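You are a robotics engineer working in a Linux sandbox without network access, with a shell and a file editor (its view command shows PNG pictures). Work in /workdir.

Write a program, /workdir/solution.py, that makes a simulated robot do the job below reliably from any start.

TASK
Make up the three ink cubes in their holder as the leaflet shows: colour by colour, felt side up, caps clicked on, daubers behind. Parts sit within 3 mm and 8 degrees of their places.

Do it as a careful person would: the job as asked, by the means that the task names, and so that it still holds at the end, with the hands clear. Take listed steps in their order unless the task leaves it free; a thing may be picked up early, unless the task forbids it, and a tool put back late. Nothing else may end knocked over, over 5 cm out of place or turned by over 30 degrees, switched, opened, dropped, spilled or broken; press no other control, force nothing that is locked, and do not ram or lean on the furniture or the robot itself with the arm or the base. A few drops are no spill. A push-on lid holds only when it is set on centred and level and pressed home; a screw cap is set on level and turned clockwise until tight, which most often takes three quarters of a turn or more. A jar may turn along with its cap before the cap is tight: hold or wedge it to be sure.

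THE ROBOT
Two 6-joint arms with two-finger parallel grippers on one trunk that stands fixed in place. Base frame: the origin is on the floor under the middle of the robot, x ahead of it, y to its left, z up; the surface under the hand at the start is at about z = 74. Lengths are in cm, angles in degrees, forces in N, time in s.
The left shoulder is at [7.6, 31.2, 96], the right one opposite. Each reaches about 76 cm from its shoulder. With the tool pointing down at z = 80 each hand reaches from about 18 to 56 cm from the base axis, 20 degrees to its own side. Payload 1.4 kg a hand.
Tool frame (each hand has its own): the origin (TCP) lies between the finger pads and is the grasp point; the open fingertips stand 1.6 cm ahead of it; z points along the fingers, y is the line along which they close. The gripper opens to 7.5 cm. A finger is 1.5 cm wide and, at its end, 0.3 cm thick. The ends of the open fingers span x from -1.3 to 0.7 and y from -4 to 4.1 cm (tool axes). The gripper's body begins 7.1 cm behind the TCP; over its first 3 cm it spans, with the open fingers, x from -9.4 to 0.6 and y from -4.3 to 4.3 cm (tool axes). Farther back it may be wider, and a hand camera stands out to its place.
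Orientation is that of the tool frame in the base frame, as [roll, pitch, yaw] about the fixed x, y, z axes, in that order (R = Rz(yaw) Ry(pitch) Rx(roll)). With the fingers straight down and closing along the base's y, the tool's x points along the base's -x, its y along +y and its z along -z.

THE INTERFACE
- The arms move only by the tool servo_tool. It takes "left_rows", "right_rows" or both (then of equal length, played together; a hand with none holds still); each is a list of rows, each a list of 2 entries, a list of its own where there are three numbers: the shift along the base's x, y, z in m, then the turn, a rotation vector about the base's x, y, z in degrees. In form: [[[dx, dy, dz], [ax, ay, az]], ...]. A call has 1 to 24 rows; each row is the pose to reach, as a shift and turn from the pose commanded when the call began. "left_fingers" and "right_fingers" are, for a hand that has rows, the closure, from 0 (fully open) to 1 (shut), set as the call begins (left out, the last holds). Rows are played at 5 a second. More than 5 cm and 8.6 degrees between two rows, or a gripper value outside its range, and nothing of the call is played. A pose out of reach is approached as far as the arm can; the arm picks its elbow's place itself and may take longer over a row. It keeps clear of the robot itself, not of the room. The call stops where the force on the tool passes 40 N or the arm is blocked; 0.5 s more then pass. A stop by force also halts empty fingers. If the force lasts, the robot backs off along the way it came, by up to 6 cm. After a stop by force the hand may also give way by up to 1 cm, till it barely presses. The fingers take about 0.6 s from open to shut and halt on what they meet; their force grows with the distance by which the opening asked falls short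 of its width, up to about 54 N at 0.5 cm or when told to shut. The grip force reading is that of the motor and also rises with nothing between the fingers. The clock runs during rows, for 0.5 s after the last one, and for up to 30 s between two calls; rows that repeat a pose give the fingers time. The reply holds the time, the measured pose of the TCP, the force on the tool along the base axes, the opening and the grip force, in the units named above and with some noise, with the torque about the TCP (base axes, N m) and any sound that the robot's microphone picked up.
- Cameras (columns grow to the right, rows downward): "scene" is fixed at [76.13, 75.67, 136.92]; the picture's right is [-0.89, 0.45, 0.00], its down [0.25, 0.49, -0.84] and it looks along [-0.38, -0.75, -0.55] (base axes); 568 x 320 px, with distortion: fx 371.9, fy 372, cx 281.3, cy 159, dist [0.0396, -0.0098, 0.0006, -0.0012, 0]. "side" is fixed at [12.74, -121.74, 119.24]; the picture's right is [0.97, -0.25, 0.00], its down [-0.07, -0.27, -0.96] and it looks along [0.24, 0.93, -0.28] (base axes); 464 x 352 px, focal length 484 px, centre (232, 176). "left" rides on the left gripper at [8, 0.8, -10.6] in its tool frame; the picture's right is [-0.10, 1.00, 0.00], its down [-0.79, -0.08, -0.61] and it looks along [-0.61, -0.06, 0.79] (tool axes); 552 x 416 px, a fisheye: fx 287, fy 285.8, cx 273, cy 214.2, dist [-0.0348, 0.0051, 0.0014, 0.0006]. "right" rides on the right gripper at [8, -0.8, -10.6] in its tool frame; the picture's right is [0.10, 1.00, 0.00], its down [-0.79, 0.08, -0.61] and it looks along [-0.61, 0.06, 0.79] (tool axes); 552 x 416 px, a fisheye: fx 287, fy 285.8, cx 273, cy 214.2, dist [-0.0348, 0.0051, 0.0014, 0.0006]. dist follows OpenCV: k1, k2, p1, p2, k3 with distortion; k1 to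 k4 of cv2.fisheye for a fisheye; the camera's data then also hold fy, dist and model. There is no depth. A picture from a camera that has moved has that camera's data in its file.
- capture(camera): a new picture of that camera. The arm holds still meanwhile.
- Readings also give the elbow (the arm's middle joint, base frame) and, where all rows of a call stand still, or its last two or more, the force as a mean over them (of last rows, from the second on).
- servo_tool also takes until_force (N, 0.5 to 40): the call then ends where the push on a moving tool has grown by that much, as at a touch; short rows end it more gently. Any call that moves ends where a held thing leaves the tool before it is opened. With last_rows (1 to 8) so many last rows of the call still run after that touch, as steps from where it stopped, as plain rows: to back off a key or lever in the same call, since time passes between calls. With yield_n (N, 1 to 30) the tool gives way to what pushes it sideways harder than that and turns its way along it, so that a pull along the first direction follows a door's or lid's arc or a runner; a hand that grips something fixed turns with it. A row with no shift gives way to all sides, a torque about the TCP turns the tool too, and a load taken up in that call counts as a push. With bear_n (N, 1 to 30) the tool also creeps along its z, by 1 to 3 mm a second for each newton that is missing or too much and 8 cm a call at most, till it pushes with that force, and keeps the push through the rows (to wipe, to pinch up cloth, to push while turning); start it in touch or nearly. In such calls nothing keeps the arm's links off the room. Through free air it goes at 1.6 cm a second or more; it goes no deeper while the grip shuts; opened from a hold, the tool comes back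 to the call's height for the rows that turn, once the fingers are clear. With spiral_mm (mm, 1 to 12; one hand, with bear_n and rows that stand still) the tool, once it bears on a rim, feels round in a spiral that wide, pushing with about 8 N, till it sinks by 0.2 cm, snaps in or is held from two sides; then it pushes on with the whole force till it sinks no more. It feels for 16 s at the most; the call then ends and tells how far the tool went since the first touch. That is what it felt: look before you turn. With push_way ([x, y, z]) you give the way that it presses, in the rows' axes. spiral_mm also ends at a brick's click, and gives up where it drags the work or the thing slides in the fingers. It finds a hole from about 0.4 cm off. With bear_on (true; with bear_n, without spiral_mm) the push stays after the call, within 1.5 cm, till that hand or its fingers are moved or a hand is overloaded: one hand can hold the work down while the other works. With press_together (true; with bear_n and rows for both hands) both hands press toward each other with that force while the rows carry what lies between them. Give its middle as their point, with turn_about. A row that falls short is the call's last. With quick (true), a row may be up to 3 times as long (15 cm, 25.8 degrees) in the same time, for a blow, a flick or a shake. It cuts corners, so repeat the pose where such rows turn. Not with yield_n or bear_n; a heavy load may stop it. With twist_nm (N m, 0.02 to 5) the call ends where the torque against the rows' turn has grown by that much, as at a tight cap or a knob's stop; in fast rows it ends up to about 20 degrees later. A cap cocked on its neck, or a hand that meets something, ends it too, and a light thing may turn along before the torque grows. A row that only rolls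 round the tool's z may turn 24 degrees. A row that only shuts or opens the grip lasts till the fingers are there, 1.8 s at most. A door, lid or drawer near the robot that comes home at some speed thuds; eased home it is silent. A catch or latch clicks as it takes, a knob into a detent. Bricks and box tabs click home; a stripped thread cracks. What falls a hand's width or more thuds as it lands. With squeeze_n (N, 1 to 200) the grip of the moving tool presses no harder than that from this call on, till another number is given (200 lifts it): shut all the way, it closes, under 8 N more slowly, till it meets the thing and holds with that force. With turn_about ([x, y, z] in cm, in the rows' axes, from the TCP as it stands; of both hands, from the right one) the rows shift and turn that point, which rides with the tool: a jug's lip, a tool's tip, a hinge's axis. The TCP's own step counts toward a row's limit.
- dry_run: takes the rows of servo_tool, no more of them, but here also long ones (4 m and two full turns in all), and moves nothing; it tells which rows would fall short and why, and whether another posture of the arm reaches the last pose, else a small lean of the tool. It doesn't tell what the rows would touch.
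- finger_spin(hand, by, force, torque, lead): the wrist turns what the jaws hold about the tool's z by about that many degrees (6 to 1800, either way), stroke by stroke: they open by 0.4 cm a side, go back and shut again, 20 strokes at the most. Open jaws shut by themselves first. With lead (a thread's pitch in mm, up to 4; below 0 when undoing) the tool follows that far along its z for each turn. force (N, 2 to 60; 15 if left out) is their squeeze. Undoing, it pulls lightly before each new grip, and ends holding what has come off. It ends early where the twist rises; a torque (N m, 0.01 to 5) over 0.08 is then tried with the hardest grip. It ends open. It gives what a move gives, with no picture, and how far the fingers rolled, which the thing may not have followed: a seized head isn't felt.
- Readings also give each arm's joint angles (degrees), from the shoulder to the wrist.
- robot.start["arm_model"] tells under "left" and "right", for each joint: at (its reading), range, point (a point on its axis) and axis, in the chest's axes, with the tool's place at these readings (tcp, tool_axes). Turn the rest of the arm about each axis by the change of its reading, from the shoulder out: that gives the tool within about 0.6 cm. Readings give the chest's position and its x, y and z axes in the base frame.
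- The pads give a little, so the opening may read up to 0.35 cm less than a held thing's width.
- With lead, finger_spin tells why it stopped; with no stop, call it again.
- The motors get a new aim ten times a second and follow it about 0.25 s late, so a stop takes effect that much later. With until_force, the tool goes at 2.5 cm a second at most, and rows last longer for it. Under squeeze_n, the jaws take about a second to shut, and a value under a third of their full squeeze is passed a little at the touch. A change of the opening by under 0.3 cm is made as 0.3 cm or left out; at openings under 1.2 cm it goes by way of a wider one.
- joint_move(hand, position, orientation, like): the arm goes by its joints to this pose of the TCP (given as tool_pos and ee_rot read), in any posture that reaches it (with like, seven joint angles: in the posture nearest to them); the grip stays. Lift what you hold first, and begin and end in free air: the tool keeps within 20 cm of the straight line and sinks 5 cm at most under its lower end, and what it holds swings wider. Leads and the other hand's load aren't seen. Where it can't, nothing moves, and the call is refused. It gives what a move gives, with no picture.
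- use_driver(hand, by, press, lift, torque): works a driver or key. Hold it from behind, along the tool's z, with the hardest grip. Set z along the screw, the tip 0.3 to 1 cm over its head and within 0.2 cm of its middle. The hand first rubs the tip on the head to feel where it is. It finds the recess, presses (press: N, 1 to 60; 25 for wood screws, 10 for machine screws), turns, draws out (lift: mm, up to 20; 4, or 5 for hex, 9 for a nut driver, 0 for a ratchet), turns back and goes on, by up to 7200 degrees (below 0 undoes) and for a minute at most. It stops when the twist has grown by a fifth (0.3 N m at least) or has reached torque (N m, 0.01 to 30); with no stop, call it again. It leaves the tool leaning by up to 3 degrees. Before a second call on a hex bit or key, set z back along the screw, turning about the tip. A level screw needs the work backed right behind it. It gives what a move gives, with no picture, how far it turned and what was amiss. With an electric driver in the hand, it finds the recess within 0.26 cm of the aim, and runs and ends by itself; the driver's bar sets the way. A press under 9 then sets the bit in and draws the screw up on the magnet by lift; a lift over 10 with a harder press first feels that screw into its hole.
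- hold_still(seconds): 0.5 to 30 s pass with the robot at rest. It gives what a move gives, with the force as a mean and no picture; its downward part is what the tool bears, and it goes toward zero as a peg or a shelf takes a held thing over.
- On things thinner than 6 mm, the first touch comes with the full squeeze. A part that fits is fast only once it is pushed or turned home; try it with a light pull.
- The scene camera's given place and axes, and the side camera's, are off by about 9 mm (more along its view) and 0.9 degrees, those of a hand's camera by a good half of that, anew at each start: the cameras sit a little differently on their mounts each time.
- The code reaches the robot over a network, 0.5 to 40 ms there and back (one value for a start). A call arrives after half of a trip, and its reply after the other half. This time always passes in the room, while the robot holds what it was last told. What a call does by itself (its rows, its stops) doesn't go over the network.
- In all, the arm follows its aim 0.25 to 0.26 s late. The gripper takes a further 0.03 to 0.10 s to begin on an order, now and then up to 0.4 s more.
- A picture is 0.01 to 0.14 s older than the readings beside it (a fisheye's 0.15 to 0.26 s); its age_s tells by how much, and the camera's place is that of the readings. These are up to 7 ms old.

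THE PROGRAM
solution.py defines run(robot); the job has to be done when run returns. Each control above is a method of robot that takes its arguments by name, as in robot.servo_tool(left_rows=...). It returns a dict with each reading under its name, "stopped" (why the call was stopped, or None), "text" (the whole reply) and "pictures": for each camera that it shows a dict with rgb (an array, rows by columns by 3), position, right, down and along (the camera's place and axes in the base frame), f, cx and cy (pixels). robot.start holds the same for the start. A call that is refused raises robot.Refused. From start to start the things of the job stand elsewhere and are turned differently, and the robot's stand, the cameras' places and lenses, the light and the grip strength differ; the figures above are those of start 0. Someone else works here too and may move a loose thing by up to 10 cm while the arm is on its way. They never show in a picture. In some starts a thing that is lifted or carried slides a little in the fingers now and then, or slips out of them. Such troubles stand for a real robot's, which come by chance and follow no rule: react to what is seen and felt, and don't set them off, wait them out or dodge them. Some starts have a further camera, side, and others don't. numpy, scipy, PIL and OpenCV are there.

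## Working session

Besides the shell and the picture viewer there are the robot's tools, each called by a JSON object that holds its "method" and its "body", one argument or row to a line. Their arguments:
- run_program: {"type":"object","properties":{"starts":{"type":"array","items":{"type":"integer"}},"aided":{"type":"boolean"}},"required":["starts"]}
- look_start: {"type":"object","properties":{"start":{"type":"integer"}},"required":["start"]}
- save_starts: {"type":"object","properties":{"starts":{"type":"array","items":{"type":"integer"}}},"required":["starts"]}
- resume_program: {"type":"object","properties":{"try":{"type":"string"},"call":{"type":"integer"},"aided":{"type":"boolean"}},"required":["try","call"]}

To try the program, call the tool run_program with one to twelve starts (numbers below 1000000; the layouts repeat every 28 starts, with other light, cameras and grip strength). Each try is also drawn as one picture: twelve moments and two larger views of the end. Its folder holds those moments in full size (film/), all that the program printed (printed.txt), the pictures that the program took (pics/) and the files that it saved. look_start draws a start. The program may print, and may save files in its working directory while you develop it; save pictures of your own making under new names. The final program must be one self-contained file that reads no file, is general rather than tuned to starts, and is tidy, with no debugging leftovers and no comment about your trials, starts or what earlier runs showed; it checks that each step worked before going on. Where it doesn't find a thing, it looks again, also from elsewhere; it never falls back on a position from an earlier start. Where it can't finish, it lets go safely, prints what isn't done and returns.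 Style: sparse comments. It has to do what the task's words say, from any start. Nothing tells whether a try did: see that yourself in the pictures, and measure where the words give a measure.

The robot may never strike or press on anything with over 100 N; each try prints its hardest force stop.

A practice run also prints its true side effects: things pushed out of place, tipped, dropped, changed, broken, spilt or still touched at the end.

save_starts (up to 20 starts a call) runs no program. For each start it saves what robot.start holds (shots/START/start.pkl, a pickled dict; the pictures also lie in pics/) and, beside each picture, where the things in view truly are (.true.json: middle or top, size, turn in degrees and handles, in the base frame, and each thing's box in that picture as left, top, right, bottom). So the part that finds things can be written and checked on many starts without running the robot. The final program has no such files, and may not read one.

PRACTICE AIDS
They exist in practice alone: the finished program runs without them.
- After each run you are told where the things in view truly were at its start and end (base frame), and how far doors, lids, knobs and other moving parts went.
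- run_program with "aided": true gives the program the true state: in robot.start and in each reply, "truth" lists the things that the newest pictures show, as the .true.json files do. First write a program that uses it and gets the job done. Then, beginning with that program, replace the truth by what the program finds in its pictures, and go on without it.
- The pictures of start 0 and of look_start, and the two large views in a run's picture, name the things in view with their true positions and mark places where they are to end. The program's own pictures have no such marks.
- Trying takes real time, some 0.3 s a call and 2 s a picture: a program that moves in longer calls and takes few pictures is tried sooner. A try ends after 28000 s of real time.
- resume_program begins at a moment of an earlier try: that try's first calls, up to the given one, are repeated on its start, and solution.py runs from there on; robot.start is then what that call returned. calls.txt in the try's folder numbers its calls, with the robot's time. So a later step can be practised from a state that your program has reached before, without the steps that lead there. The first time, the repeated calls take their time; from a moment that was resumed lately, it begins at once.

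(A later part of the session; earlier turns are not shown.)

View /workdir/tmp/m1.png

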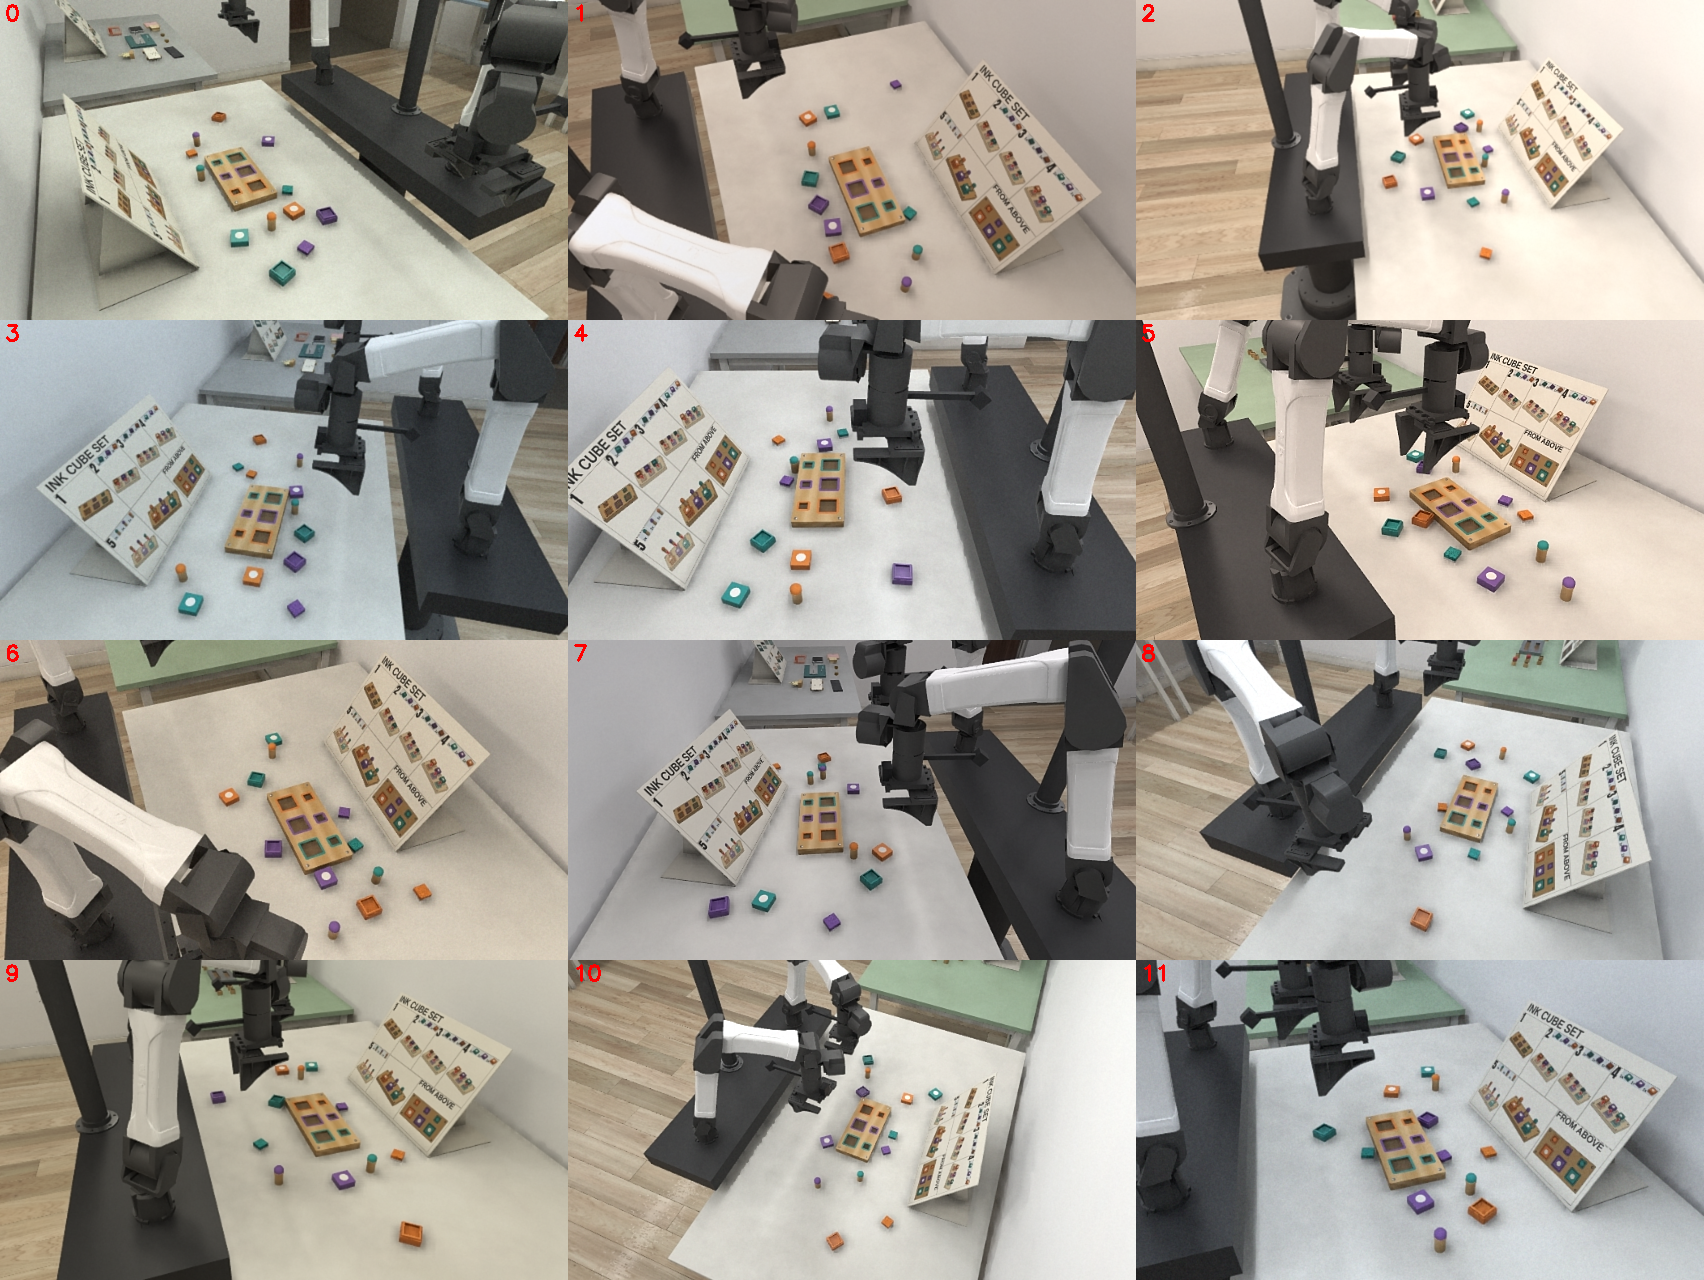

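View /workdir/tmp/m2.png

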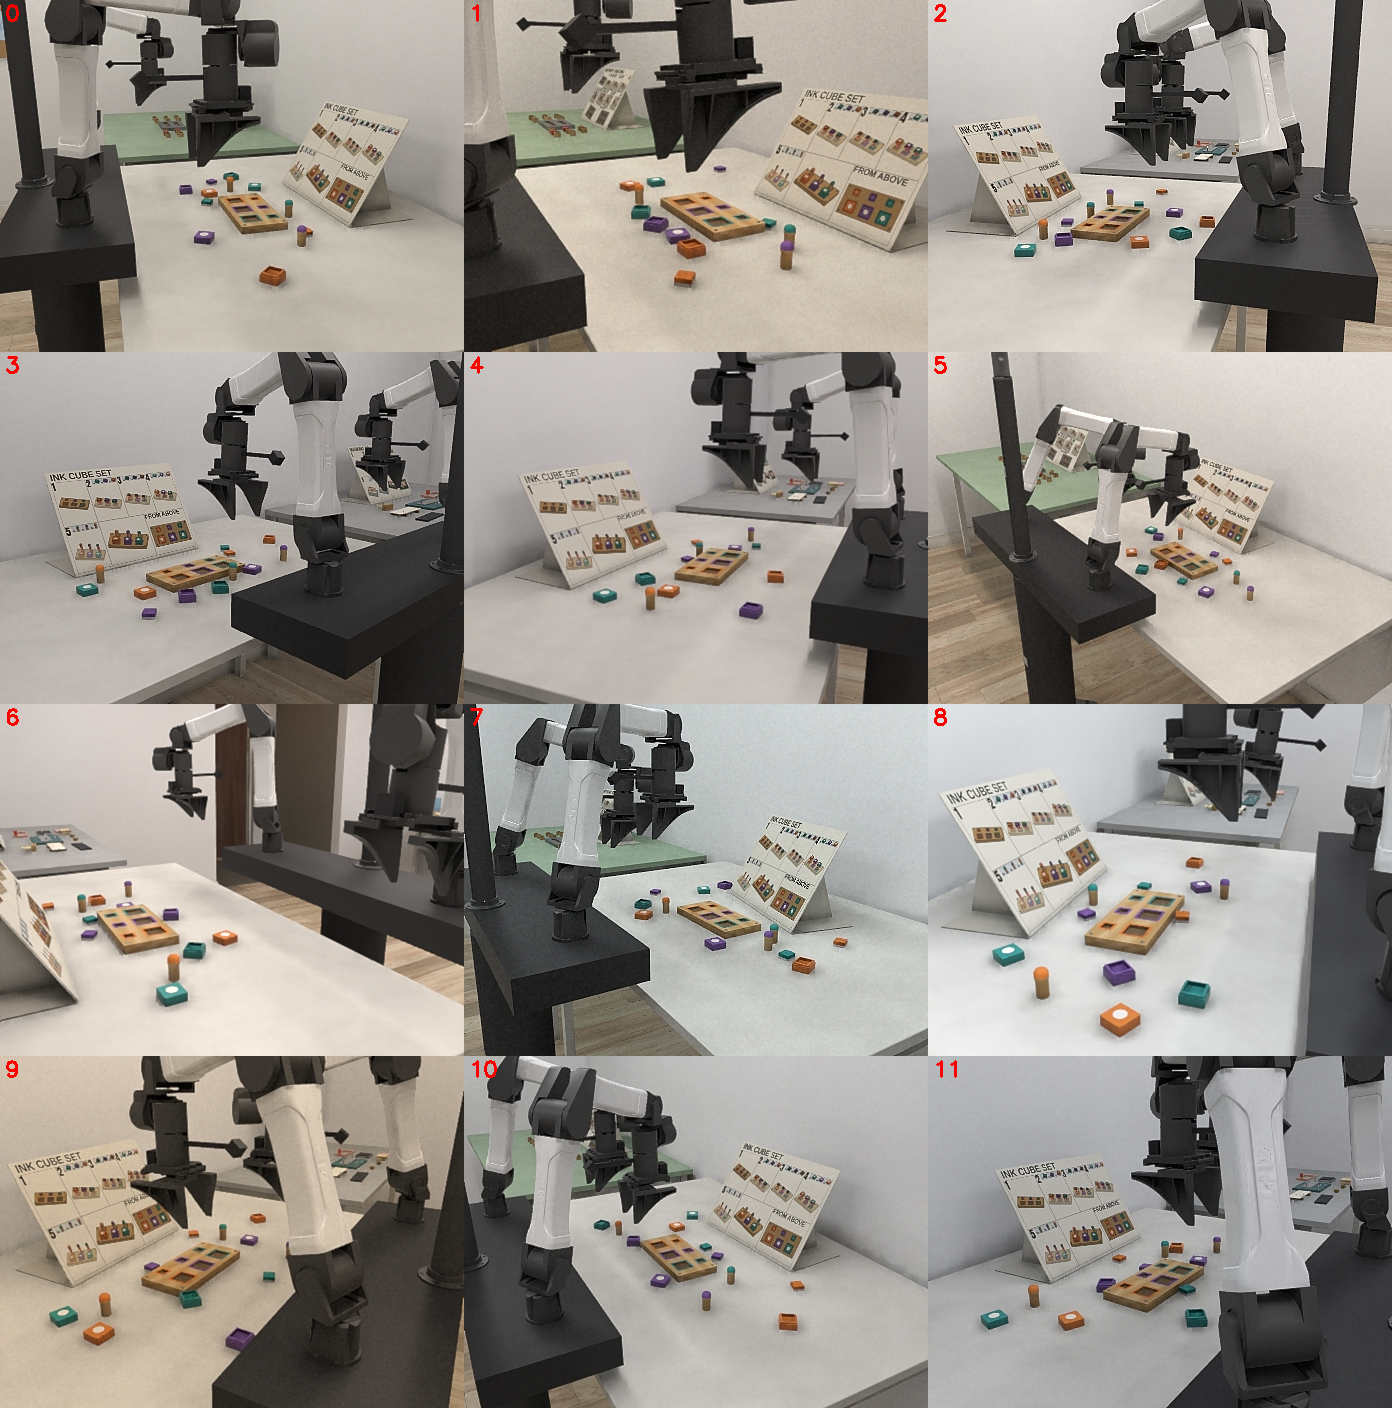

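```bash
cd /workdir; cat > solution.py <<'E'
import numpy as np, pickle
from scipy.spatial.transform import Rotation as Rot

def Rof(e): return Rot.from_euler('xyz', e, degrees=True).as_matrix()
DOWN = np.diag([-1., 1., -1.])
def pose(yaw=0, pitch=0):
    return Rot.from_euler('z', yaw, degrees=True).as_matrix() @ Rot.from_euler('y', -pitch, degrees=True).as_matrix() @ DOWN

def run(robot):
    st = {'r': robot.start}
    cmd = {h: [np.array(robot.start[h+'_tool_pos']), Rof(robot.start[h+'_ee_rot'])] for h in ('left','right')}
    log = []
    def move(h, p, R, **k):
        p = np.array(p, float)
        d = p - cmd[h][0]; rv = Rot.from_matrix(R @ cmd[h][1].T).as_rotvec(degrees=True)
        n = int(max(np.linalg.norm(d)/3, np.linalg.norm(rv)/7))+1
        rows = [[list(d*(i+1)/n/100), list(rv*(i+1)/n)] for i in range(n)]
        rows += rows[-1:]*2
        r = robot.servo_tool(**{h+'_rows': rows}, **k)
        cmd[h] = [p, R]
        print(h, p, '\n', r['text'], list(r.get('pictures', {})))
        st['r'] = r
    def cap(c):
        r = robot.capture(camera=c)
        print(r['text'], list(r))
        log.append((c, r))
    move('left', [42, 20, 102], pose(0, 0)); cap('left')
    move('left', [42, 3, 98], pose(0, 0)); cap('left')
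    move('left', [50, 8, 102], pose(0, 60)); cap('left')
    move('left', [58, 14, 105], pose(0, 70)); cap('left')
    move('left', [58, -4, 105], pose(0, 70)); cap('left')
    move('left', [58, -4, 95], pose(0, 70)); cap('left')
    move('left', [58, 14, 95], pose(0, 70)); cap('left')
    move('left', [48, 0, 90], pose(0, 0)); cap('left')
    move('left', [48, -2, 82], pose(0, 0)); cap('left'); cap('scene'); cap('side')
    move('left', [40, 18, 83], pose(0, 0)); cap('left')
    move('left', [48, 24, 83], pose(0, 0)); cap('left')
    move('left', [50, 17, 83], pose(0, 0)); cap('left')
    move('left', [50, 17, 95], pose(0, 0), left_fingers=1); cap('left')
    pickle.dump(log, open('log.pkl','wb'))
E
```

```text
(no output)
```

{"method": "run_program", "body": {
  "starts": [0],
  "aided": true
}}

```text
start 0: the program ran to its end; ended at 28 s after 28 calls; force stops 0; side effects: none; picture: runs/004_start0/film.png
truly, at the start (base frame, cm): orange cube base middle [42.3, -41.5, 75.0], turned 44.0 degrees; orange felt insert middle [57.5, -22.2, 74.7], turned 8.0 degrees; orange ink dauber middle [49.3, 17.0, 76.4], turned -2.0 degrees; purple cube base middle [35.8, 19.8, 75.0], turned -6.0 degrees; purple felt insert middle [45.5, 26.5, 74.7], turned 116.0 degrees; purple ink dauber middle [54.3, -27.4, 76.4], turned -81.0 degrees; teal cube base middle [53.1, 30.2, 75.0], turned 111.0 degrees; teal felt insert middle [39.7, 6.7, 74.7], turned -32.0 degrees; teal ink dauber middle [58.4, -9.1, 76.4], turned 4.0 degrees; orange cube cap middle [42.1, 14.6, 74.8], turned -79.0 degrees; purple cube cap middle [33.5, -18.5, 74.8], turned -119.0 degrees; teal cube cap middle [57.3, 17.1, 74.8], turned -111.0 degrees
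truly, at the end (base frame, cm): orange cube base middle [42.3, -41.5, 75.0], turned 44.0 degrees; orange felt insert middle [57.5, -22.2, 74.7], turned 8.0 degrees; orange ink dauber middle [49.3, 17.0, 76.4], turned -2.0 degrees; purple cube base middle [35.8, 19.8, 75.0], turned -6.0 degrees; purple felt insert middle [45.5, 26.5, 74.7], turned 116.0 degrees; purple ink dauber middle [54.3, -27.4, 76.4], turned -81.0 degrees; teal cube base middle [53.1, 30.2, 75.0], turned 111.0 degrees; teal felt insert middle [39.7, 6.7, 74.7], turned -32.0 degrees; teal ink dauber middle [58.4, -9.1, 76.4], turned 4.0 degrees; orange cube cap middle [42.1, 14.6, 74.8], turned -79.0 degrees; purple cube cap middle [33.5, -18.5, 74.8], turned -119.0 degrees; teal cube cap middle [57.3, 17.1, 74.8], turned -111.0 degrees; ink cube leaflet middle [78.3, 0.5, 87.3], turned -87.0 degrees
, 0.09, -0.1]
left_moment: [0.02, -0.02, 0.02]
left_width: 7.49
left_gripper_force: 0.0
left_joint angles: [0.4, 40.8, 0.0, 84.6, 53.9, 90.7, 0.6]
left_elbow: [25.3, 29.9, 116.0]
right_tool_pos: [27.37, -44.5, 101.2]
right_ee_rot: [-179.4, 0.1, 179.8]
right_contact_force: [0.6, 0.1, 0.0]
right_mean force: [0.06, -0.26, -0.12]
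right_moment: [0.01, 0.0, 0.0]
right_width: 7.49
right_gripper_force: 0.1
right_joint angles: [-29.1, 5.1, 0.0, 91.9, 82.5, 90.5, -28.9]
right_elbow: [9.8, -32.11, 122.28]
left joints allow a turn about the tool's z of: [120.0, -120.0]
chest position: [-0.01, -0.0, 96.01]
chest axes: [[1.0, 0.0, 0.0], [0.0, 1.0, 0.0], [0.0, 0.0, 1.0]] []
taken ['stopped', 'text', 'taken', 'truth', 'pictures']
left [50. 17. 83.] 
 t: 26.4
left_tool_pos: [46.47, 22.67, 82.54]
left_ee_rot: [179.6, 0.7, -180.0]
left_contact_force: [-1.3, 0.3, 0.3]
left_mean force: [-1.73, 0.14, 0.05]
left_moment: [0.0, 0.03, -0.01]
left_width: 7.49
left_gripper_force: 0.0
left_joint angles: [9.5, 46.5, 0.0, 74.7, 58.2, 90.5, 9.5]
left_elbow: [26.9, 26.5, 114.2]
right_tool_pos: [27.37, -44.5, 101.2]
right_ee_rot: [-179.4, 0.1, 179.8]
right_contact_force: [-0.5, -0.3, -1.0]
right_mean force: [-0.15, -0.15, 0.28]
right_moment: [0.0, -0.01, -0.01]
right_width: 7.49
right_gripper_force: 0.0
right_joint angles: [-29.1, 5.1, 0.0, 91.9, 82.5, 90.5, -28.9]
right_elbow: [9.8, -32.11, 122.28]
left joints allow a turn about the tool's z of: [130.0, -110.0]
chest position: [-0.01, -0.0, 96.01]
chest axes: [[1.0, 0.0, 0.0], [0.0, 1.0, 0.0], [0.0, 0.0, 1.0]] []
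taken ['stopped', 'text', 'taken', 'truth', 'pictures']
left [50. 17. 95.] 
 t: 28.4
left_tool_pos: [46.28, 22.79, 94.54]
left_ee_rot: [179.8, 0.5, -179.9]
left_contact_force: [-0.3, 0.4, -0.5]
left_mean force: [-2.12, 0.32, -0.43]
left_moment: [0.01, -0.01, 0.02]
left_width: 0.0
left_gripper_force: 41.0
left_joint angles: [9.3, 43.3, 0.0, 52.8, 83.5, 90.3, 9.4]
left_elbow: [25.8, 26.8, 115.22]
right_tool_pos: [27.37, -44.5, 101.2]
right_ee_rot: [-179.4, 0.1, 179.8]
right_contact_force: [0.4, 0.4, 0.8]
right_mean force: [0.35, 0.08, -0.06]
right_moment: [0.0, 0.01, 0.03]
right_width: 7.49
right_gripper_force: 0.0
right_joint angles: [-29.1, 5.1, 0.0, 91.9, 82.5, 90.5, -28.9]
right_elbow: [9.8, -32.11, 122.28]
left joints allow a turn about the tool's z of: [130.0, -110.0]
chest position: [-0.01, -0.0, 96.01]
chest axes: [[1.0, 0.0, 0.0], [0.0, 1.0, 0.0], [0.0, 0.0, 1.0]] []
taken ['stopped', 'text', 'taken', 'truth', 'pictures']
```

```bash
cd /workdir; R=runs/004_start0; ls $R $R/pics $R/film | tr '\n' ' '; cat $R/calls.txt | cut -c1-150 | head -8; grep -E "^left \[|left_tool_pos|left_ee_rot|short|reach|stop" $R/printed.txt | grep -v taken | paste - - - ; sed -n 1,26p $R/printed.txt
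```

```text
runs/004_start0: calls.txt film film.png log.pkl pics printed.txt solution.py  runs/004_start0/film: 00_0s.png 01_7s.png 02_7s.png 03_13s.png 04_13s.png 05_19s.png 06_19s.png 07_20s.png 08_20s.png 09_26s.png 10_26s.png 11_28s.png  runs/004_start0/pics: 000_left.json 000_left.png 000_right.json 000_right.png 000_scene.json 000_scene.png 000_side.json 000_side.png 002_left.json 002_left.png 004_left.json 004_left.png 007_left.json 007_left.png 009_left.json 009_left.png 011_left.json 011_left.png 014_left.json 014_left.png 016_left.json 016_left.png 019_left.json 019_left.png 021_left.json 021_left.png 022_scene.json 022_scene.png 023_side.json 023_side.png 025_left.json 025_left.png 027_left.json 027_left.png 030_left.json 030_left.png 032_left.json 032_left.png 1 2.4 s servo_tool
2 2.4 s capture
3 4.5 s servo_tool
4 4.6 s capture
5 7.3 s servo_tool
6 7.4 s capture
7 9.1 s servo_tool
8 9.1 s capture
left [ 42.  20. 102.] 	left_tool_pos: [38.47, 25.71, 101.39]	left_ee_rot: [-179.9, 0.4, 179.9]
left hand out of reach, approached as far as the arm can: row 9 (row 9: joint 4 at its end (1 is at the shoulder); short by 0.8 cm and 0.0 degrees)	left [42.  3. 98.] 	left_tool_pos: [38.67, 8.53, 97.54]
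left_ee_rot: [-179.5, 0.3, 179.9]	left [ 50.   8. 102.] 	left_tool_pos: [46.4, 13.64, 101.28]
left_ee_rot: [-179.9, 59.9, -179.7]	left [ 58.  14. 105.] 	left_tool_pos: [54.25, 19.7, 104.43]
left_ee_rot: [-179.6, 70.0, -179.3]	left [ 58.  -4. 105.] 	left_tool_pos: [54.32, 1.76, 104.37]
left_ee_rot: [-179.5, 70.3, -179.4]	left [58. -4. 95.] 	left_tool_pos: [54.41, 1.73, 94.79]
left_ee_rot: [-179.5, 70.3, -179.3]	left [58. 14. 95.] 	left_tool_pos: [54.52, 19.68, 94.32]
left_ee_rot: [-179.9, 69.7, -179.4]	left [48.  0. 90.] 	left_tool_pos: [44.42, 5.71, 89.64]
left_ee_rot: [180.0, 0.7, -179.9]	left [48. -2. 82.] 	left_tool_pos: [44.51, 3.84, 81.65]
left_ee_rot: [179.9, 0.4, 180.0]	left [40. 18. 83.] 	left_tool_pos: [36.3, 23.69, 82.3]
left_ee_rot: [179.4, 0.0, -179.7]	left [48. 24. 83.] 	left_tool_pos: [44.6, 29.88, 82.6]
left_ee_rot: [179.4, 0.7, -179.8]	left [50. 17. 83.] 	left_tool_pos: [46.47, 22.67, 82.54]
left_ee_rot: [179.6, 0.7, -180.0]	left [50. 17. 95.] 	left_tool_pos: [46.28, 22.79, 94.54]
left_ee_rot: [179.8, 0.5, -179.9]		
left [ 42.  20. 102.] 
 t: 2.4
left_tool_pos: [38.47, 25.71, 101.39]
left_ee_rot: [-179.9, 0.4, 179.9]
left_contact_force: [-3.1, 0.2, -0.6]
left_moment: [0.0, -0.04, -0.05]
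left_width: 7.49
left_gripper_force: 0.2
left_joint angles: [6.6, 22.8, 0.0, 69.3, 87.4, 89.9, 6.5]
left_elbow: [18.08, 28.6, 120.29]
left hand out of reach, approached as far as the arm can: row 9 (row 9: joint 4 at its end (1 is at the shoulder); short by 0.8 cm and 0.0 degrees)
right_tool_pos: [27.37, -44.52, 101.21]
right_ee_rot: [-179.4, 0.1, 179.8]
right_contact_force: [0.8, -0.5, 0.6]
right_moment: [0.0, 0.01, -0.04]
right_width: 7.49
right_gripper_force: 0.0
right_joint angles: [-29.1, 5.1, 0.0, 91.9, 82.5, 90.5, -28.9]
right_elbow: [9.8, -32.11, 122.28]
left joints allow a turn about the tool's z of: [130.0, -110.0]
chest position: [-0.01, -0.0, 96.01]
chest axes: [[1.0, -0.0001, 0.0], [0.0001, 1.0, 0.0], [0.0, 0.0, 1.0]] []
taken ['stopped', 'text', 'taken', 'truth', 'pictures']
left [42.  3. 98.] 
 t: 4.5
left_tool_pos: [38.67, 8.53, 97.54]
```

View /workdir/runs/004_start0/film.png

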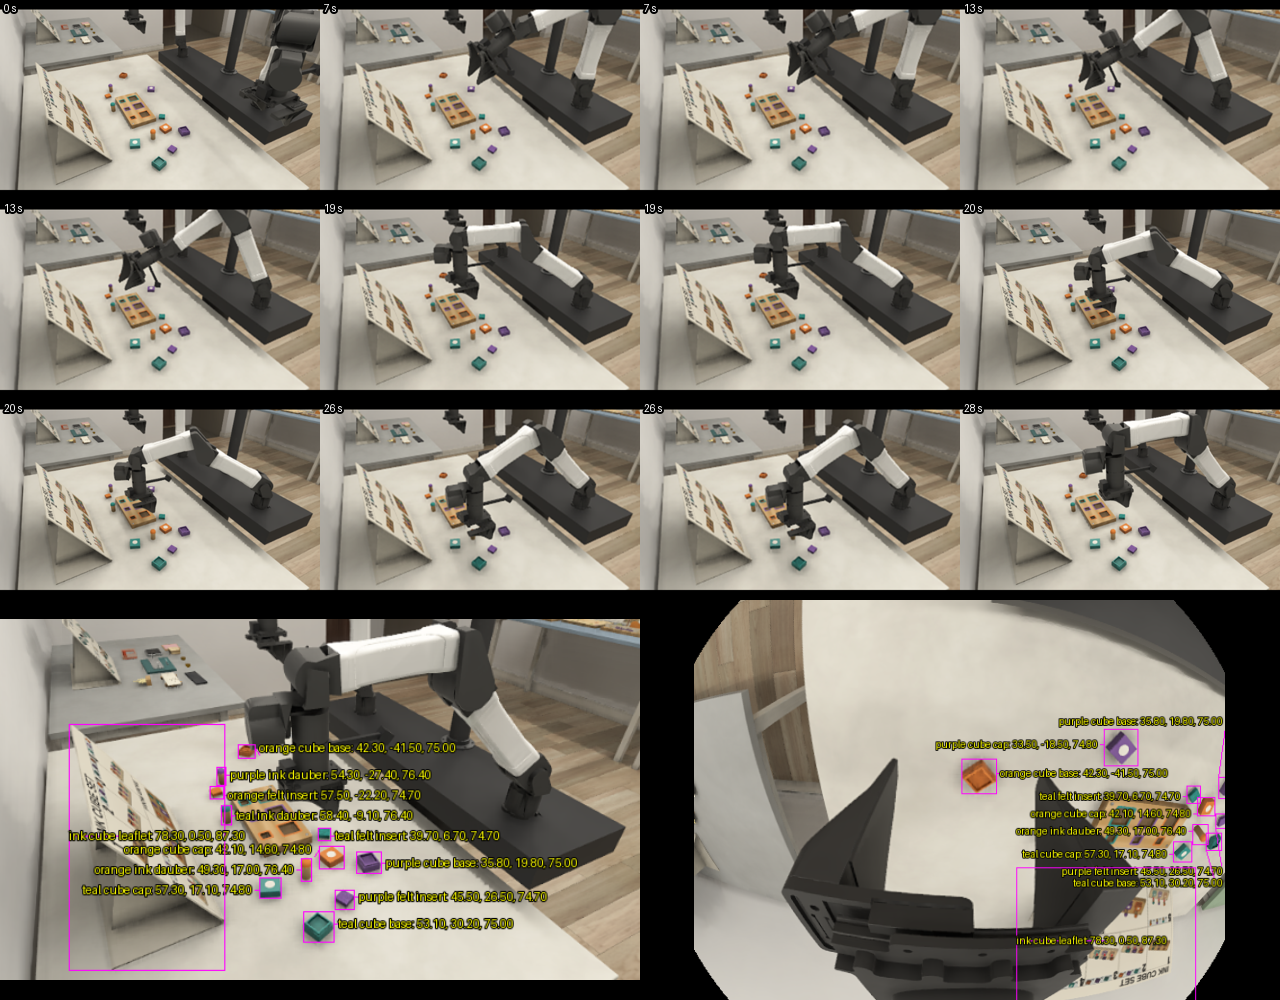

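```bash
cd /workdir; cat > tmp/grid.py <<'E'
import cv2,sys,numpy as np
out=sys.argv[1]; cols=int(sys.argv[2]); sc=float(sys.argv[3]); rot=int(sys.argv[4])
ims=[]
for f in sys.argv[5:]:
    im=cv2.imread(f)
    if rot: im=im[::-1,::-1].copy()
    im=cv2.resize(im,None,fx=sc,fy=sc,interpolation=cv2.INTER_CUBIC if sc>1 else cv2.INTER_AREA)
    cv2.putText(im,f.split('/')[-1][:-4],(5,15),0,0.5,(0,0,255),1)
    ims.append(im)
H=max(i.shape[0] for i in ims); W=max(i.shape[1] for i in ims)
ims=[cv2.copyMakeBorder(i,0,H-i.shape[0],0,W-i.shape[1],0) for i in ims]
while len(ims)%cols: ims.append(ims[0]*0)
cv2.imwrite(out,np.vstack([np.hstack(ims[i:i+cols]) for i in range(0,len(ims),cols)]))
E
P=runs/004_start0/pics; python3 tmp/grid.py tmp/a.png 2 1.5 1 $P/009_left.png $P/011_left.png $P/014_left.png $P/016_left.png;  python3 tmp/grid.py tmp/b.png 3 1.1 1 $P/004_left.png $P/019_left.png $P/021_left.png $P/025_left.png $P/030_left.png $P/032_left.png
```

```text
(no output)
```

View /workdir/tmp/a.png

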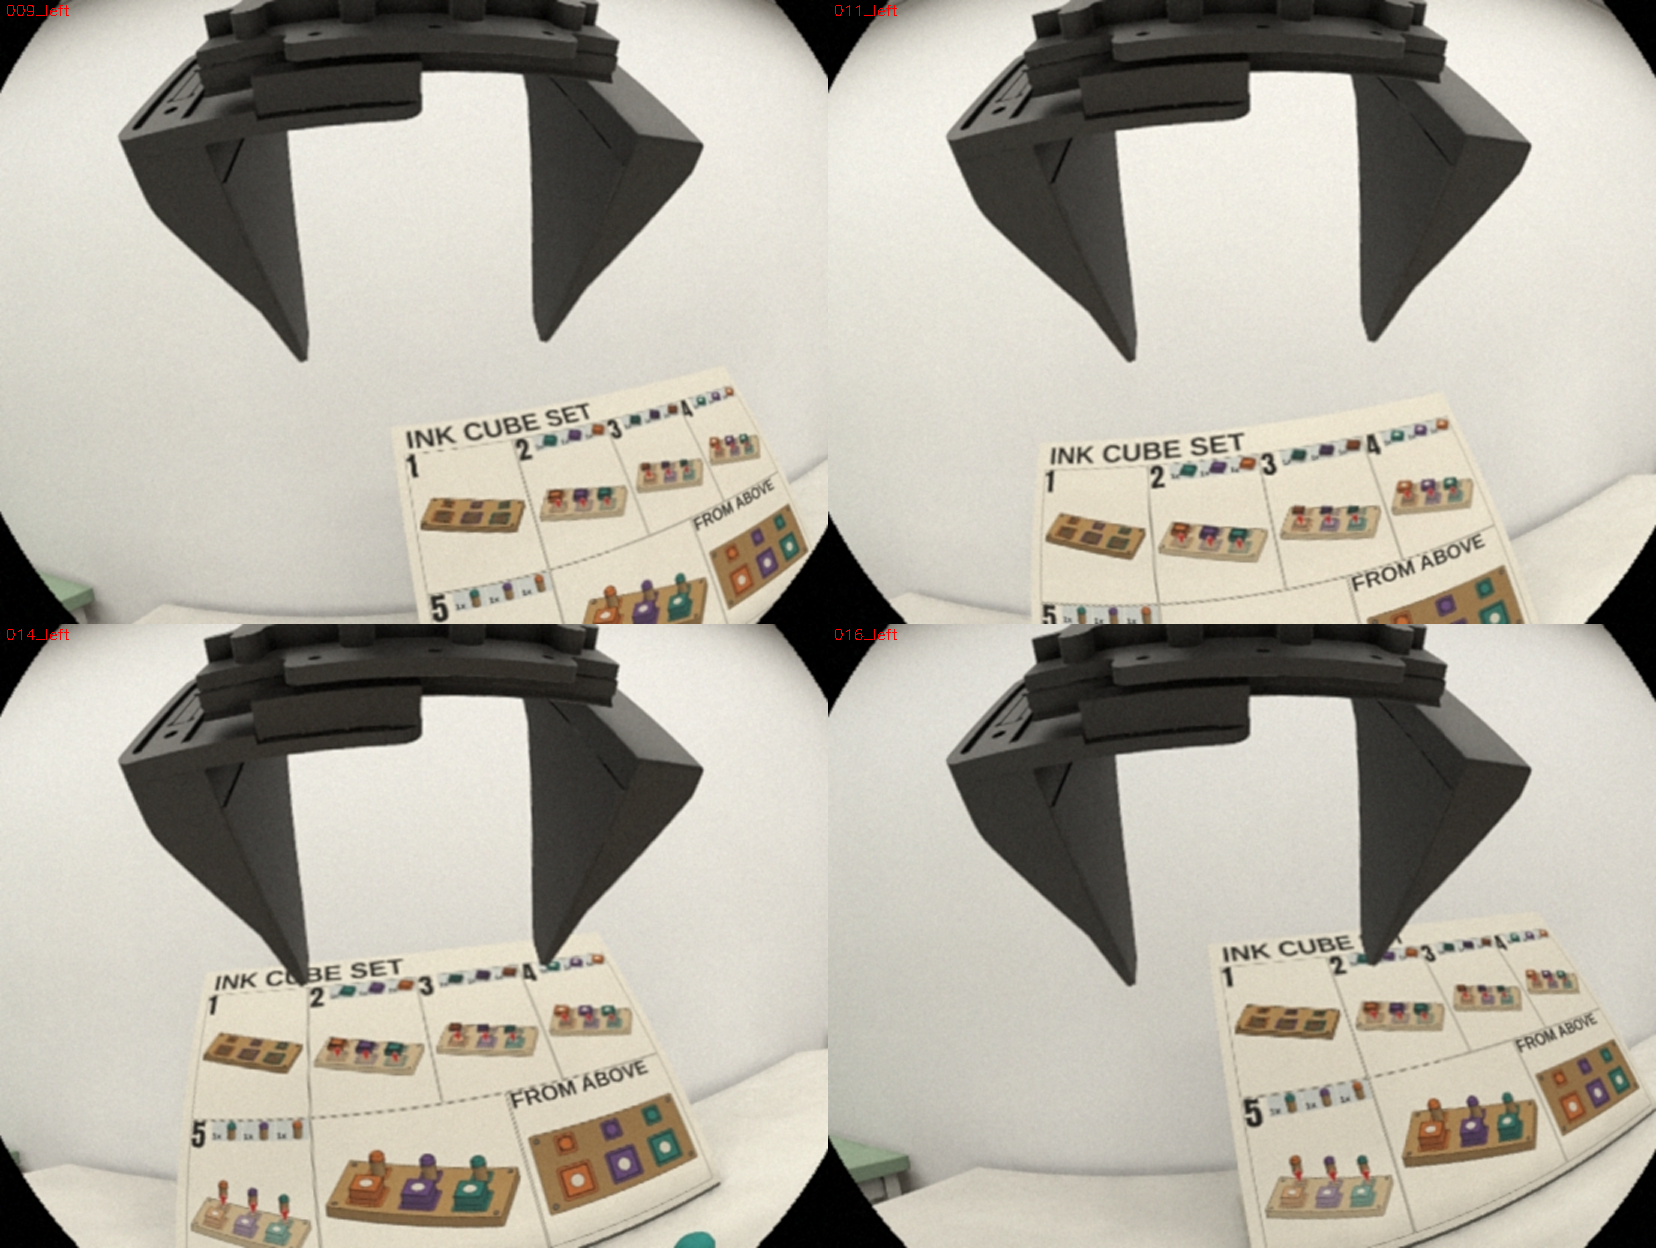

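View /workdir/tmp/b.png

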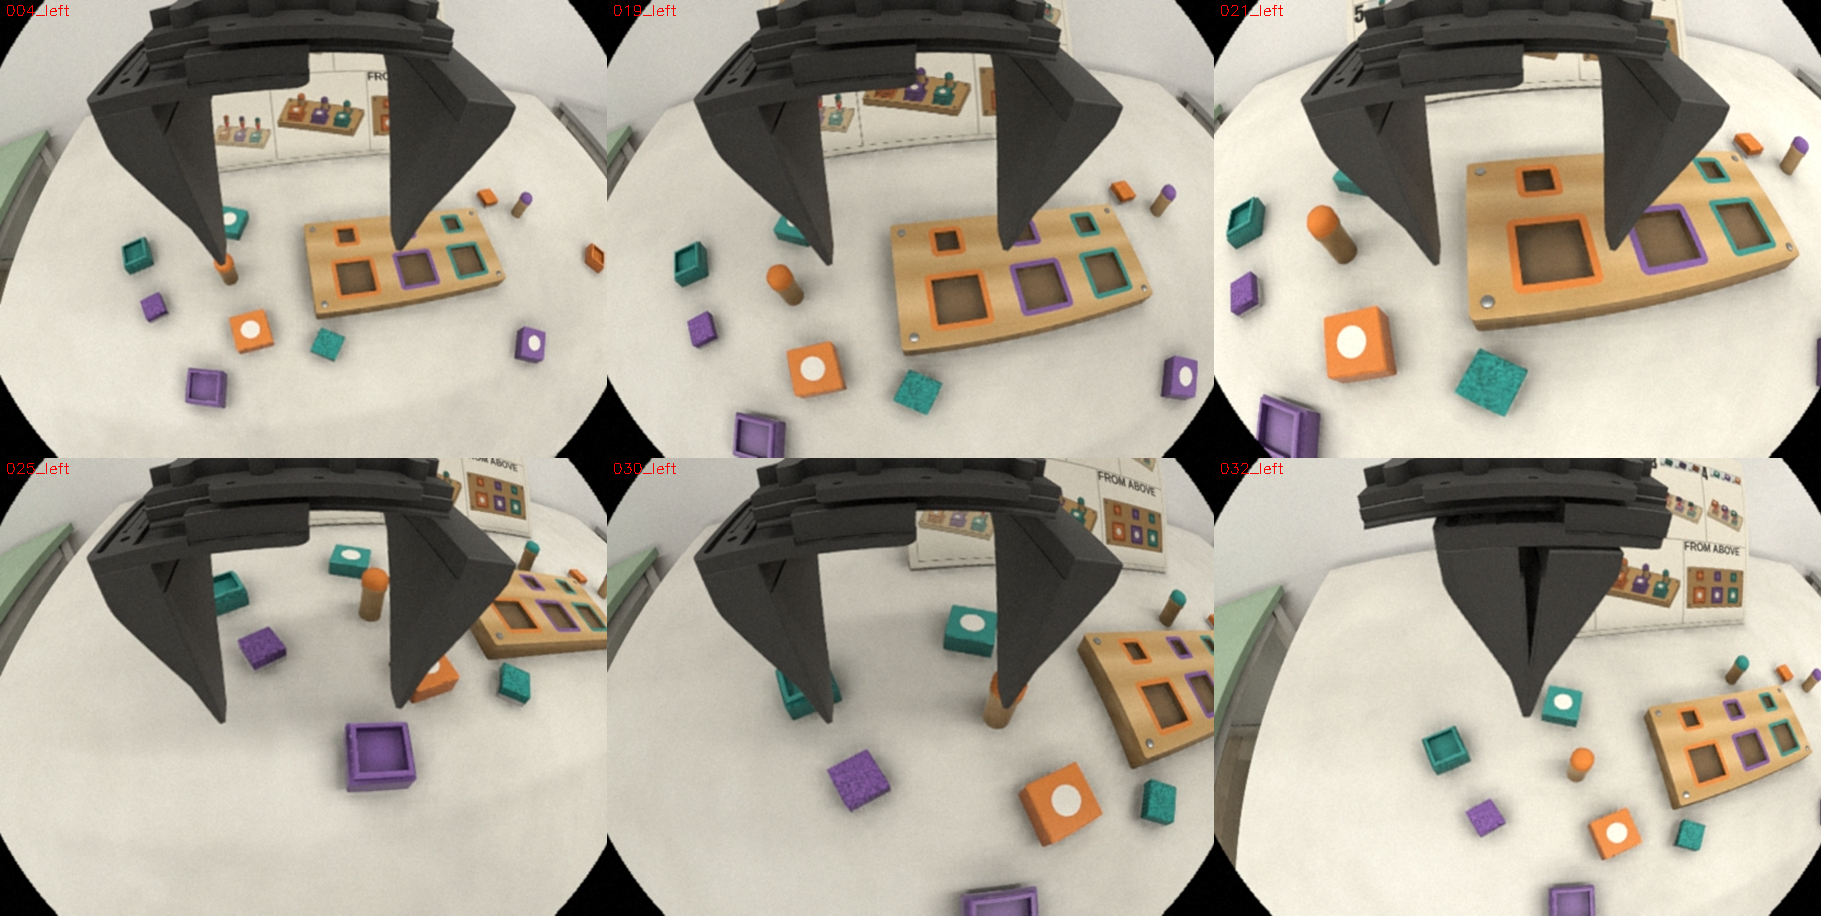

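```bash
cd /workdir; cat > tmp/common.py <<'E'
import pickle,json,glob,numpy as np,cv2
from scipy.spatial.transform import Rotation as Rot
np.set_printoptions(precision=2,suppress=True,linewidth=170)
def load(s): return pickle.load(open(f'/workdir/shots/{s}/start.pkl','rb'))
def truth(s):
    th={}
    for f in glob.glob(f'/workdir/shots/{s}/pics/*.true.json'):
        for t in json.load(open(f))['things']: th[t['name']]=t
    return th
E
cd tmp; python3 - <<'E'
from common import *
for s in (0,1,5,9,33):
  d=load(s)
  for h in ('left','right'):
    m=d['arm_model'][h]; P=np.array(m['point']); A=np.array(m['axis']); q=np.array(m['at']); T=np.array(m['tool_axes']); tcp=np.array(m['tcp'])
    rad=P[1]-P[0]; rad[2]=0; r0=np.linalg.norm(rad); rad=np.cross(A[1],[0,0,1])
    u=P[3]-P[1]; f=P[4]-P[3]
    W=P[5]+A[5]*((P[6]-P[5])@A[5]); w=W-P[4]
    ang=lambda v: np.degrees(np.arctan2(v[2],v@rad))
    az=np.degrees(np.arctan2(rad[1],rad[0]))
    print(s,h,P[0],'r0 %.2f U %.2f F %.2f w %.2f'%(r0,np.linalg.norm(u),np.linalg.norm(f),np.linalg.norm(w)),'az %.1f q1 %.1f | %.2f %.2f %.2f'%(az,q[0],ang(u)+q[1],ang(f)+q[1]+q[3],ang(w)+q[1]+q[3]+q[4]),T@(W-tcp),'side',(W-P[0])@A[1],q[5:],T[2]@A[1])
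tl=set()
for s in range(28):
    th=truth(s); o=[]
    for n,t in th.items():
        tl.add(t['tilt'])
        if 'leaflet' in n: o.append(('L',t['centre'],t['size'],t['yaw']));continue
        x,y,_=t['centre']; r=np.hypot(x-6,abs(y)-30)
        if r>60: o.append('%s %.0f (%.0f,%.0f)'%(n.split()[0][0]+n.split()[2][:3],r,x,y))
    P=np.array([t['centre'][:2] for n,t in th.items() if 'leaf' not in n]); D=np.linalg.norm(P[:,None]-P,axis=2)+np.eye(len(P))*99
    print(s,'mind %.1f'%D.min(),o)
print(tl)
E
```

```text
0 left [ 6.   30.   -4.09] r0 2.00 U 26.40 F 25.22 w 7.40 az 37.3 q1 -37.3 | 90.00 103.77 90.01 [ -4.41  -0.   -16.63] side -0.00546800000000113 [ 90.43 -37.24] 0.007534989999999999
0 right [  6.   -30.    -4.09] r0 2.00 U 26.40 F 25.23 w 7.40 az -29.1 q1 -29.1 | 90.01 103.77 90.05 [ -4.4   -0.01 -16.62] side -0.004974293215360684 [ 90.49 -28.93] -0.00858517
1 left [ 6.   30.   -4.09] r0 2.00 U 26.40 F 25.23 w 7.40 az -28.9 q1 28.9 | 90.01 103.76 89.94 [ -4.4    0.01 -16.64] side -0.0011189999999977236 [89.75 28.91] -0.00429072
1 right [  6.   -30.    -4.09] r0 2.00 U 26.40 F 25.23 w 7.40 az -33.8 q1 -33.8 | 90.00 103.75 89.99 [ -4.4   -0.   -16.63] side 0.0003269999999976818 [ 90.72 -33.34] -0.012663879999999999
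5 left [ 6.   30.   -4.09] r0 2.00 U 26.41 F 25.22 w 7.40 az -35.0 q1 35.0 | 90.00 103.75 89.97 [ -4.4    0.   -16.64] side 0.00043533581575269225 [89.65 34.85] -0.00614845
5 right [  6.   -30.    -4.09] r0 2.00 U 26.40 F 25.22 w 7.40 az 12.8 q1 12.8 | 89.99 103.75 89.99 [ -4.4   -0.01 -16.63] side -0.0059900000000027145 [89.76 13.01] 0.00426443
9 left [ 6.   30.   -4.09] r0 2.00 U 26.40 F 25.22 w 7.40 az -20.3 q1 20.3 | 89.99 103.77 89.96 [ -4.39   0.   -16.63] side -0.0012509999999951414 [90.13 20.3 ] 0.0021846699999999997
9 right [  6.   -30.    -4.09] r0 2.00 U 26.40 F 25.22 w 7.40 az 44.0 q1 44.0 | 90.00 103.76 90.04 [ -4.4   -0.   -16.63] side 0.0011259999999999799 [90.04 43.87] -0.0007377199999999999
33 left [ 6.   30.   -4.09] r0 2.00 U 26.40 F 25.22 w 7.40 az 25.4 q1 -25.4 | 90.00 103.76 90.00 [ -4.4    0.   -16.63] side 0.002018999999995931 [ 90.65 -25.47] 0.01126316
33 right [  6.   -30.    -4.09] r0 2.00 U 26.40 F 25.23 w 7.40 az 13.3 q1 13.3 | 90.01 103.75 90.00 [ -4.4    0.   -16.62] side 0.0018532806970724327 [89.76 13.46] 0.00424942
0 mind 6.1 []
1 mind 7.0 ['pins 72 (78,30)']
2 mind 6.5 ['pins 61 (60,-2)']
3 mind 6.1 ['oins 62 (61,1)', 'odau 62 (67,42)', 'tins 67 (66,-2)']
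4 mind 5.1 []
5 mind 7.1 ['odau 62 (61,1)']
6 mind 6.7 ['oins 65 (70,-41)', 'pins 60 (64,-15)']
7 mind 5.2 ['oins 65 (70,-41)', 'pbas 72 (77,18)', 'tcap 62 (67,17)']
8 mind 7.2 ['pins 61 (60,2)', 'tdau 61 (62,-5)']
9 mind 7.7 []
10 mind 7.1 ['oins 62 (68,-30)', 'tins 61 (59,2)', 'tcap 63 (68,26)']
11 mind 6.0 ['oins 61 (67,-23)', 'odau 63 (65,8)', 'tcap 61 (66,17)']
12 mind 5.8 []
13 mind 5.6 ['odau 65 (65,2)', 'pins 61 (63,-7)']
14 mind 6.3 []
15 mind 6.3 []
16 mind 6.0 []
17 mind 8.2 ['tcap 63 (68,18)']
18 mind 6.9 ['tcap 64 (67,10)']
19 mind 6.1 ['tbas 61 (62,6)']
20 mind 6.9 ['oins 67 (72,-38)']
21 mind 5.6 ['obas 70 (76,-29)', 'tins 60 (59,2)', 'tdau 61 (65,-17)']
22 mind 6.1 ['pbas 63 (62,-2)']
23 mind 5.8 []
24 mind 8.4 ['pbas 60 (62,9)', 'pins 60 (60,-4)']
25 mind 8.5 ['pins 62 (61,1)', 'tins 63 (67,-16)']
26 mind 6.9 []
27 mind 6.7 ['obas 69 (74,-37)']
{0}
```

```bash
cd /workdir; cat > tmp/lib0.py <<'E'
import numpy as np, pickle
from scipy.spatial.transform import Rotation as Rot
np.set_printoptions(precision=2,suppress=True,linewidth=170)
SIDE={'left':1,'right':-1}
DOWN = np.diag([-1., 1., -1.])
def Rz(a): return Rot.from_euler('z', a, degrees=True).as_matrix()
def Ry(a): return Rot.from_euler('y', a, degrees=True).as_matrix()
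def Rof(e): return Rot.from_euler('xyz', e, degrees=True).as_matrix()
def pose(yaw=0, pitch=0): return Rz(yaw) @ Ry(-pitch) @ DOWN
def ik(h,p,R):
    s=SIDE[h]; W=np.asarray(p)+R@[-4.4,0,-16.63]-[6,30*s,96]
    az=np.arctan2(W[1],W[0]); rad=np.array([np.cos(az),np.sin(az),0]); tan=np.array([-rad[1],rad[0],0])
    z=R[:,2]; e3=np.arctan2(z[2],z@rad); q6=np.arccos(-s*(z@tan))
    d=np.cos(e3)*rad+np.sin(e3)*np.array([0,0,1.]); n=np.cross(tan,d)
    q7=np.arctan2(-R[:,0]@np.cross(n,z),R[:,0]@n)
    u=W@rad-2-7.4*np.cos(e3); v=W[2]-7.4*np.sin(e3); L=np.hypot(u,v)
    c=(L*L-26.4**2-25.22**2)/(2*26.4*25.22)
    if abs(c)>1: return None
    b=np.arccos(c); e1=np.arctan2(v,u)+np.arctan2(25.22*np.sin(b),26.4+25.22*np.cos(b))
    q2=90-np.degrees(e1); q4=13.76+np.degrees(b); q5=90-q2-q4-np.degrees(e3)
    return np.array([-s*np.degrees(az),q2,q4,q5,np.degrees(q6),s*np.degrees(q7)])
class Rec:
    def __init__(s,robot):
        s.robot=robot; s.r=robot.start; s.log=[]; s.n=0
        s.cmd={h:[np.array(s.r[h+'_tool_pos']),Rof(s.r[h+'_ee_rot'])] for h in SIDE}
    def rows(s,h,rows,**k):
        r=s.robot.servo_tool(**{h+'_rows':[[list(map(float,np.array(a)/100)),list(map(float,b))] for a,b in rows]},**k); s.r=r
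        s.cmd[h]=[s.cmd[h][0]+rows[-1][0],Rot.from_rotvec(rows[-1][1],degrees=True).as_matrix()@s.cmd[h][1]]
        s.log.append(('move',h,s.cmd[h],{k:v for k,v in r.items() if k!='pictures'}))
        ex=[l for l in r['text'].split('\n') if not l.startswith(('t:','left_','right_','chest','left joints','right joints'))]
        if ex or r['stopped']: print('  !!',r['stopped'],ex)
        return r
    def move(s,h,p,R,hold=2,v=3,**k):
        p=np.array(p,float); d=p-s.cmd[h][0]; rv=Rot.from_matrix(R@s.cmd[h][1].T).as_rotvec(degrees=True)
        n=int(max(np.linalg.norm(d)/v,np.linalg.norm(rv)/7.5))+1
        if n>22:
            s.move(h,s.cmd[h][0]+d/2,Rot.from_rotvec(rv/2,degrees=True).as_matrix()@s.cmd[h][1],hold=0,v=v,**k)
            return s.move(h,p,R,hold=hold,v=v,**k)
        rows=[[d*(i+1)/n,rv*(i+1)/n] for i in range(n)]
        return s.rows(h,rows+rows[-1:]*hold,**k)
    def show(s,h,tag=''):
        r=s.r; p=np.array(r[h+'_tool_pos']); R=Rof(r[h+'_ee_rot'])
        print(tag,h,p,'err',p-s.cmd[h][0],Rot.from_matrix(R@s.cmd[h][1].T).as_rotvec(degrees=True),'F',r.get(h+'_mean force',r[h+'_contact_force']),'w',r[h+'_width'])
    def cap(s,c,tag=''):
        r=s.robot.capture(camera=c)
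        s.log.append(('cap',c,r['pictures'][c],{k:v for k,v in s.r.items() if k!='pictures'},r.get('truth'),tag))
    def save(s): pickle.dump(s.log,open('log.pkl','wb'))
E
cat > tmp/exp1.py <<'E'
def run(robot):
    a=Rec(robot)
    for h in ('left','right'):
        s=SIDE[h]
        a.move(h,[32,s*38,92],pose(0,0))
        L=[(44,8,88,0,0),(46,0,84,0,10),(50,0,82,0,25),(52,4,82,-20,25),(50,-4,82,-40,30),(50,4,86,-40,10),(48,0,84,-90,20),(48,4,84,-90,0),(48,6,88,-60,-10),(46,6,86,60,-10),(46,0,84,70,-20),(44,8,84,30,10),(40,0,90,0,0),(38,-6,86,-30,15),(40,10,92,0,-15)]
        for x,y,z,yaw,pit in L:
            p=[x,s*y,z]; R=pose(s*yaw,pit); q=ik(h,p,R)
            if q is None: print('skip',p); continue
            a.move(h,p,R); a.show(h); a.cap(h,'holder')
            print('      ',ik(h,a.r[h+'_tool_pos'],Rof(a.r[h+'_ee_rot'])),a.r[h+'_joint angles'])
        if h=='left':
            for x,y,z,yaw,pit in [(38,20,82,0,0),(39,20,78.5,-6,0),(38,20,82,-6,0),(36,20,80,-6,35),(36,20,82,40,25),(36,20,82,-50,25),(45,26.5,82,26,30),(45,26.5,78,26,30),(45,26.5,79,26,0),(49,17,82,0,30),(42,14.6,80,11,0),(42,14.6,80,11,30)]:
                a.move(h,[x,y,z],pose(yaw,pit)); a.cap(h,'part')
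        a.move(h,[40,s*10,92],pose(0,0))
        a.move(h,[32,s*38,92],pose(0,0))
        for c in (0,.2,.4,.6,.8,1):
            a.move(h,[32,s*38,92],pose(0,0),hold=4,**{h+'_fingers':c}); a.show(h,c); a.cap(h,'fingers')
        a.move(h,[40,s*20,86],pose(0,20),**{h+'_fingers':0})
        if h=='left':
          for ax in range(3):
            for st in (.1,.1,.1,.1,.1,.1,.1,-.1,-.1,-.1,-.1,-.1,-.1,-.1,-.1,-.1,-.1):
                d=np.zeros(3); d[ax]=st
                a.rows(h,[[d,np.zeros(3)]]*2); a.show(h,'step')
        a.move(h,[32,s*38,92],pose(0,0))
    a.save()
E
cat tmp/lib0.py tmp/exp1.py > solution.py
```

```text
(no output)
```

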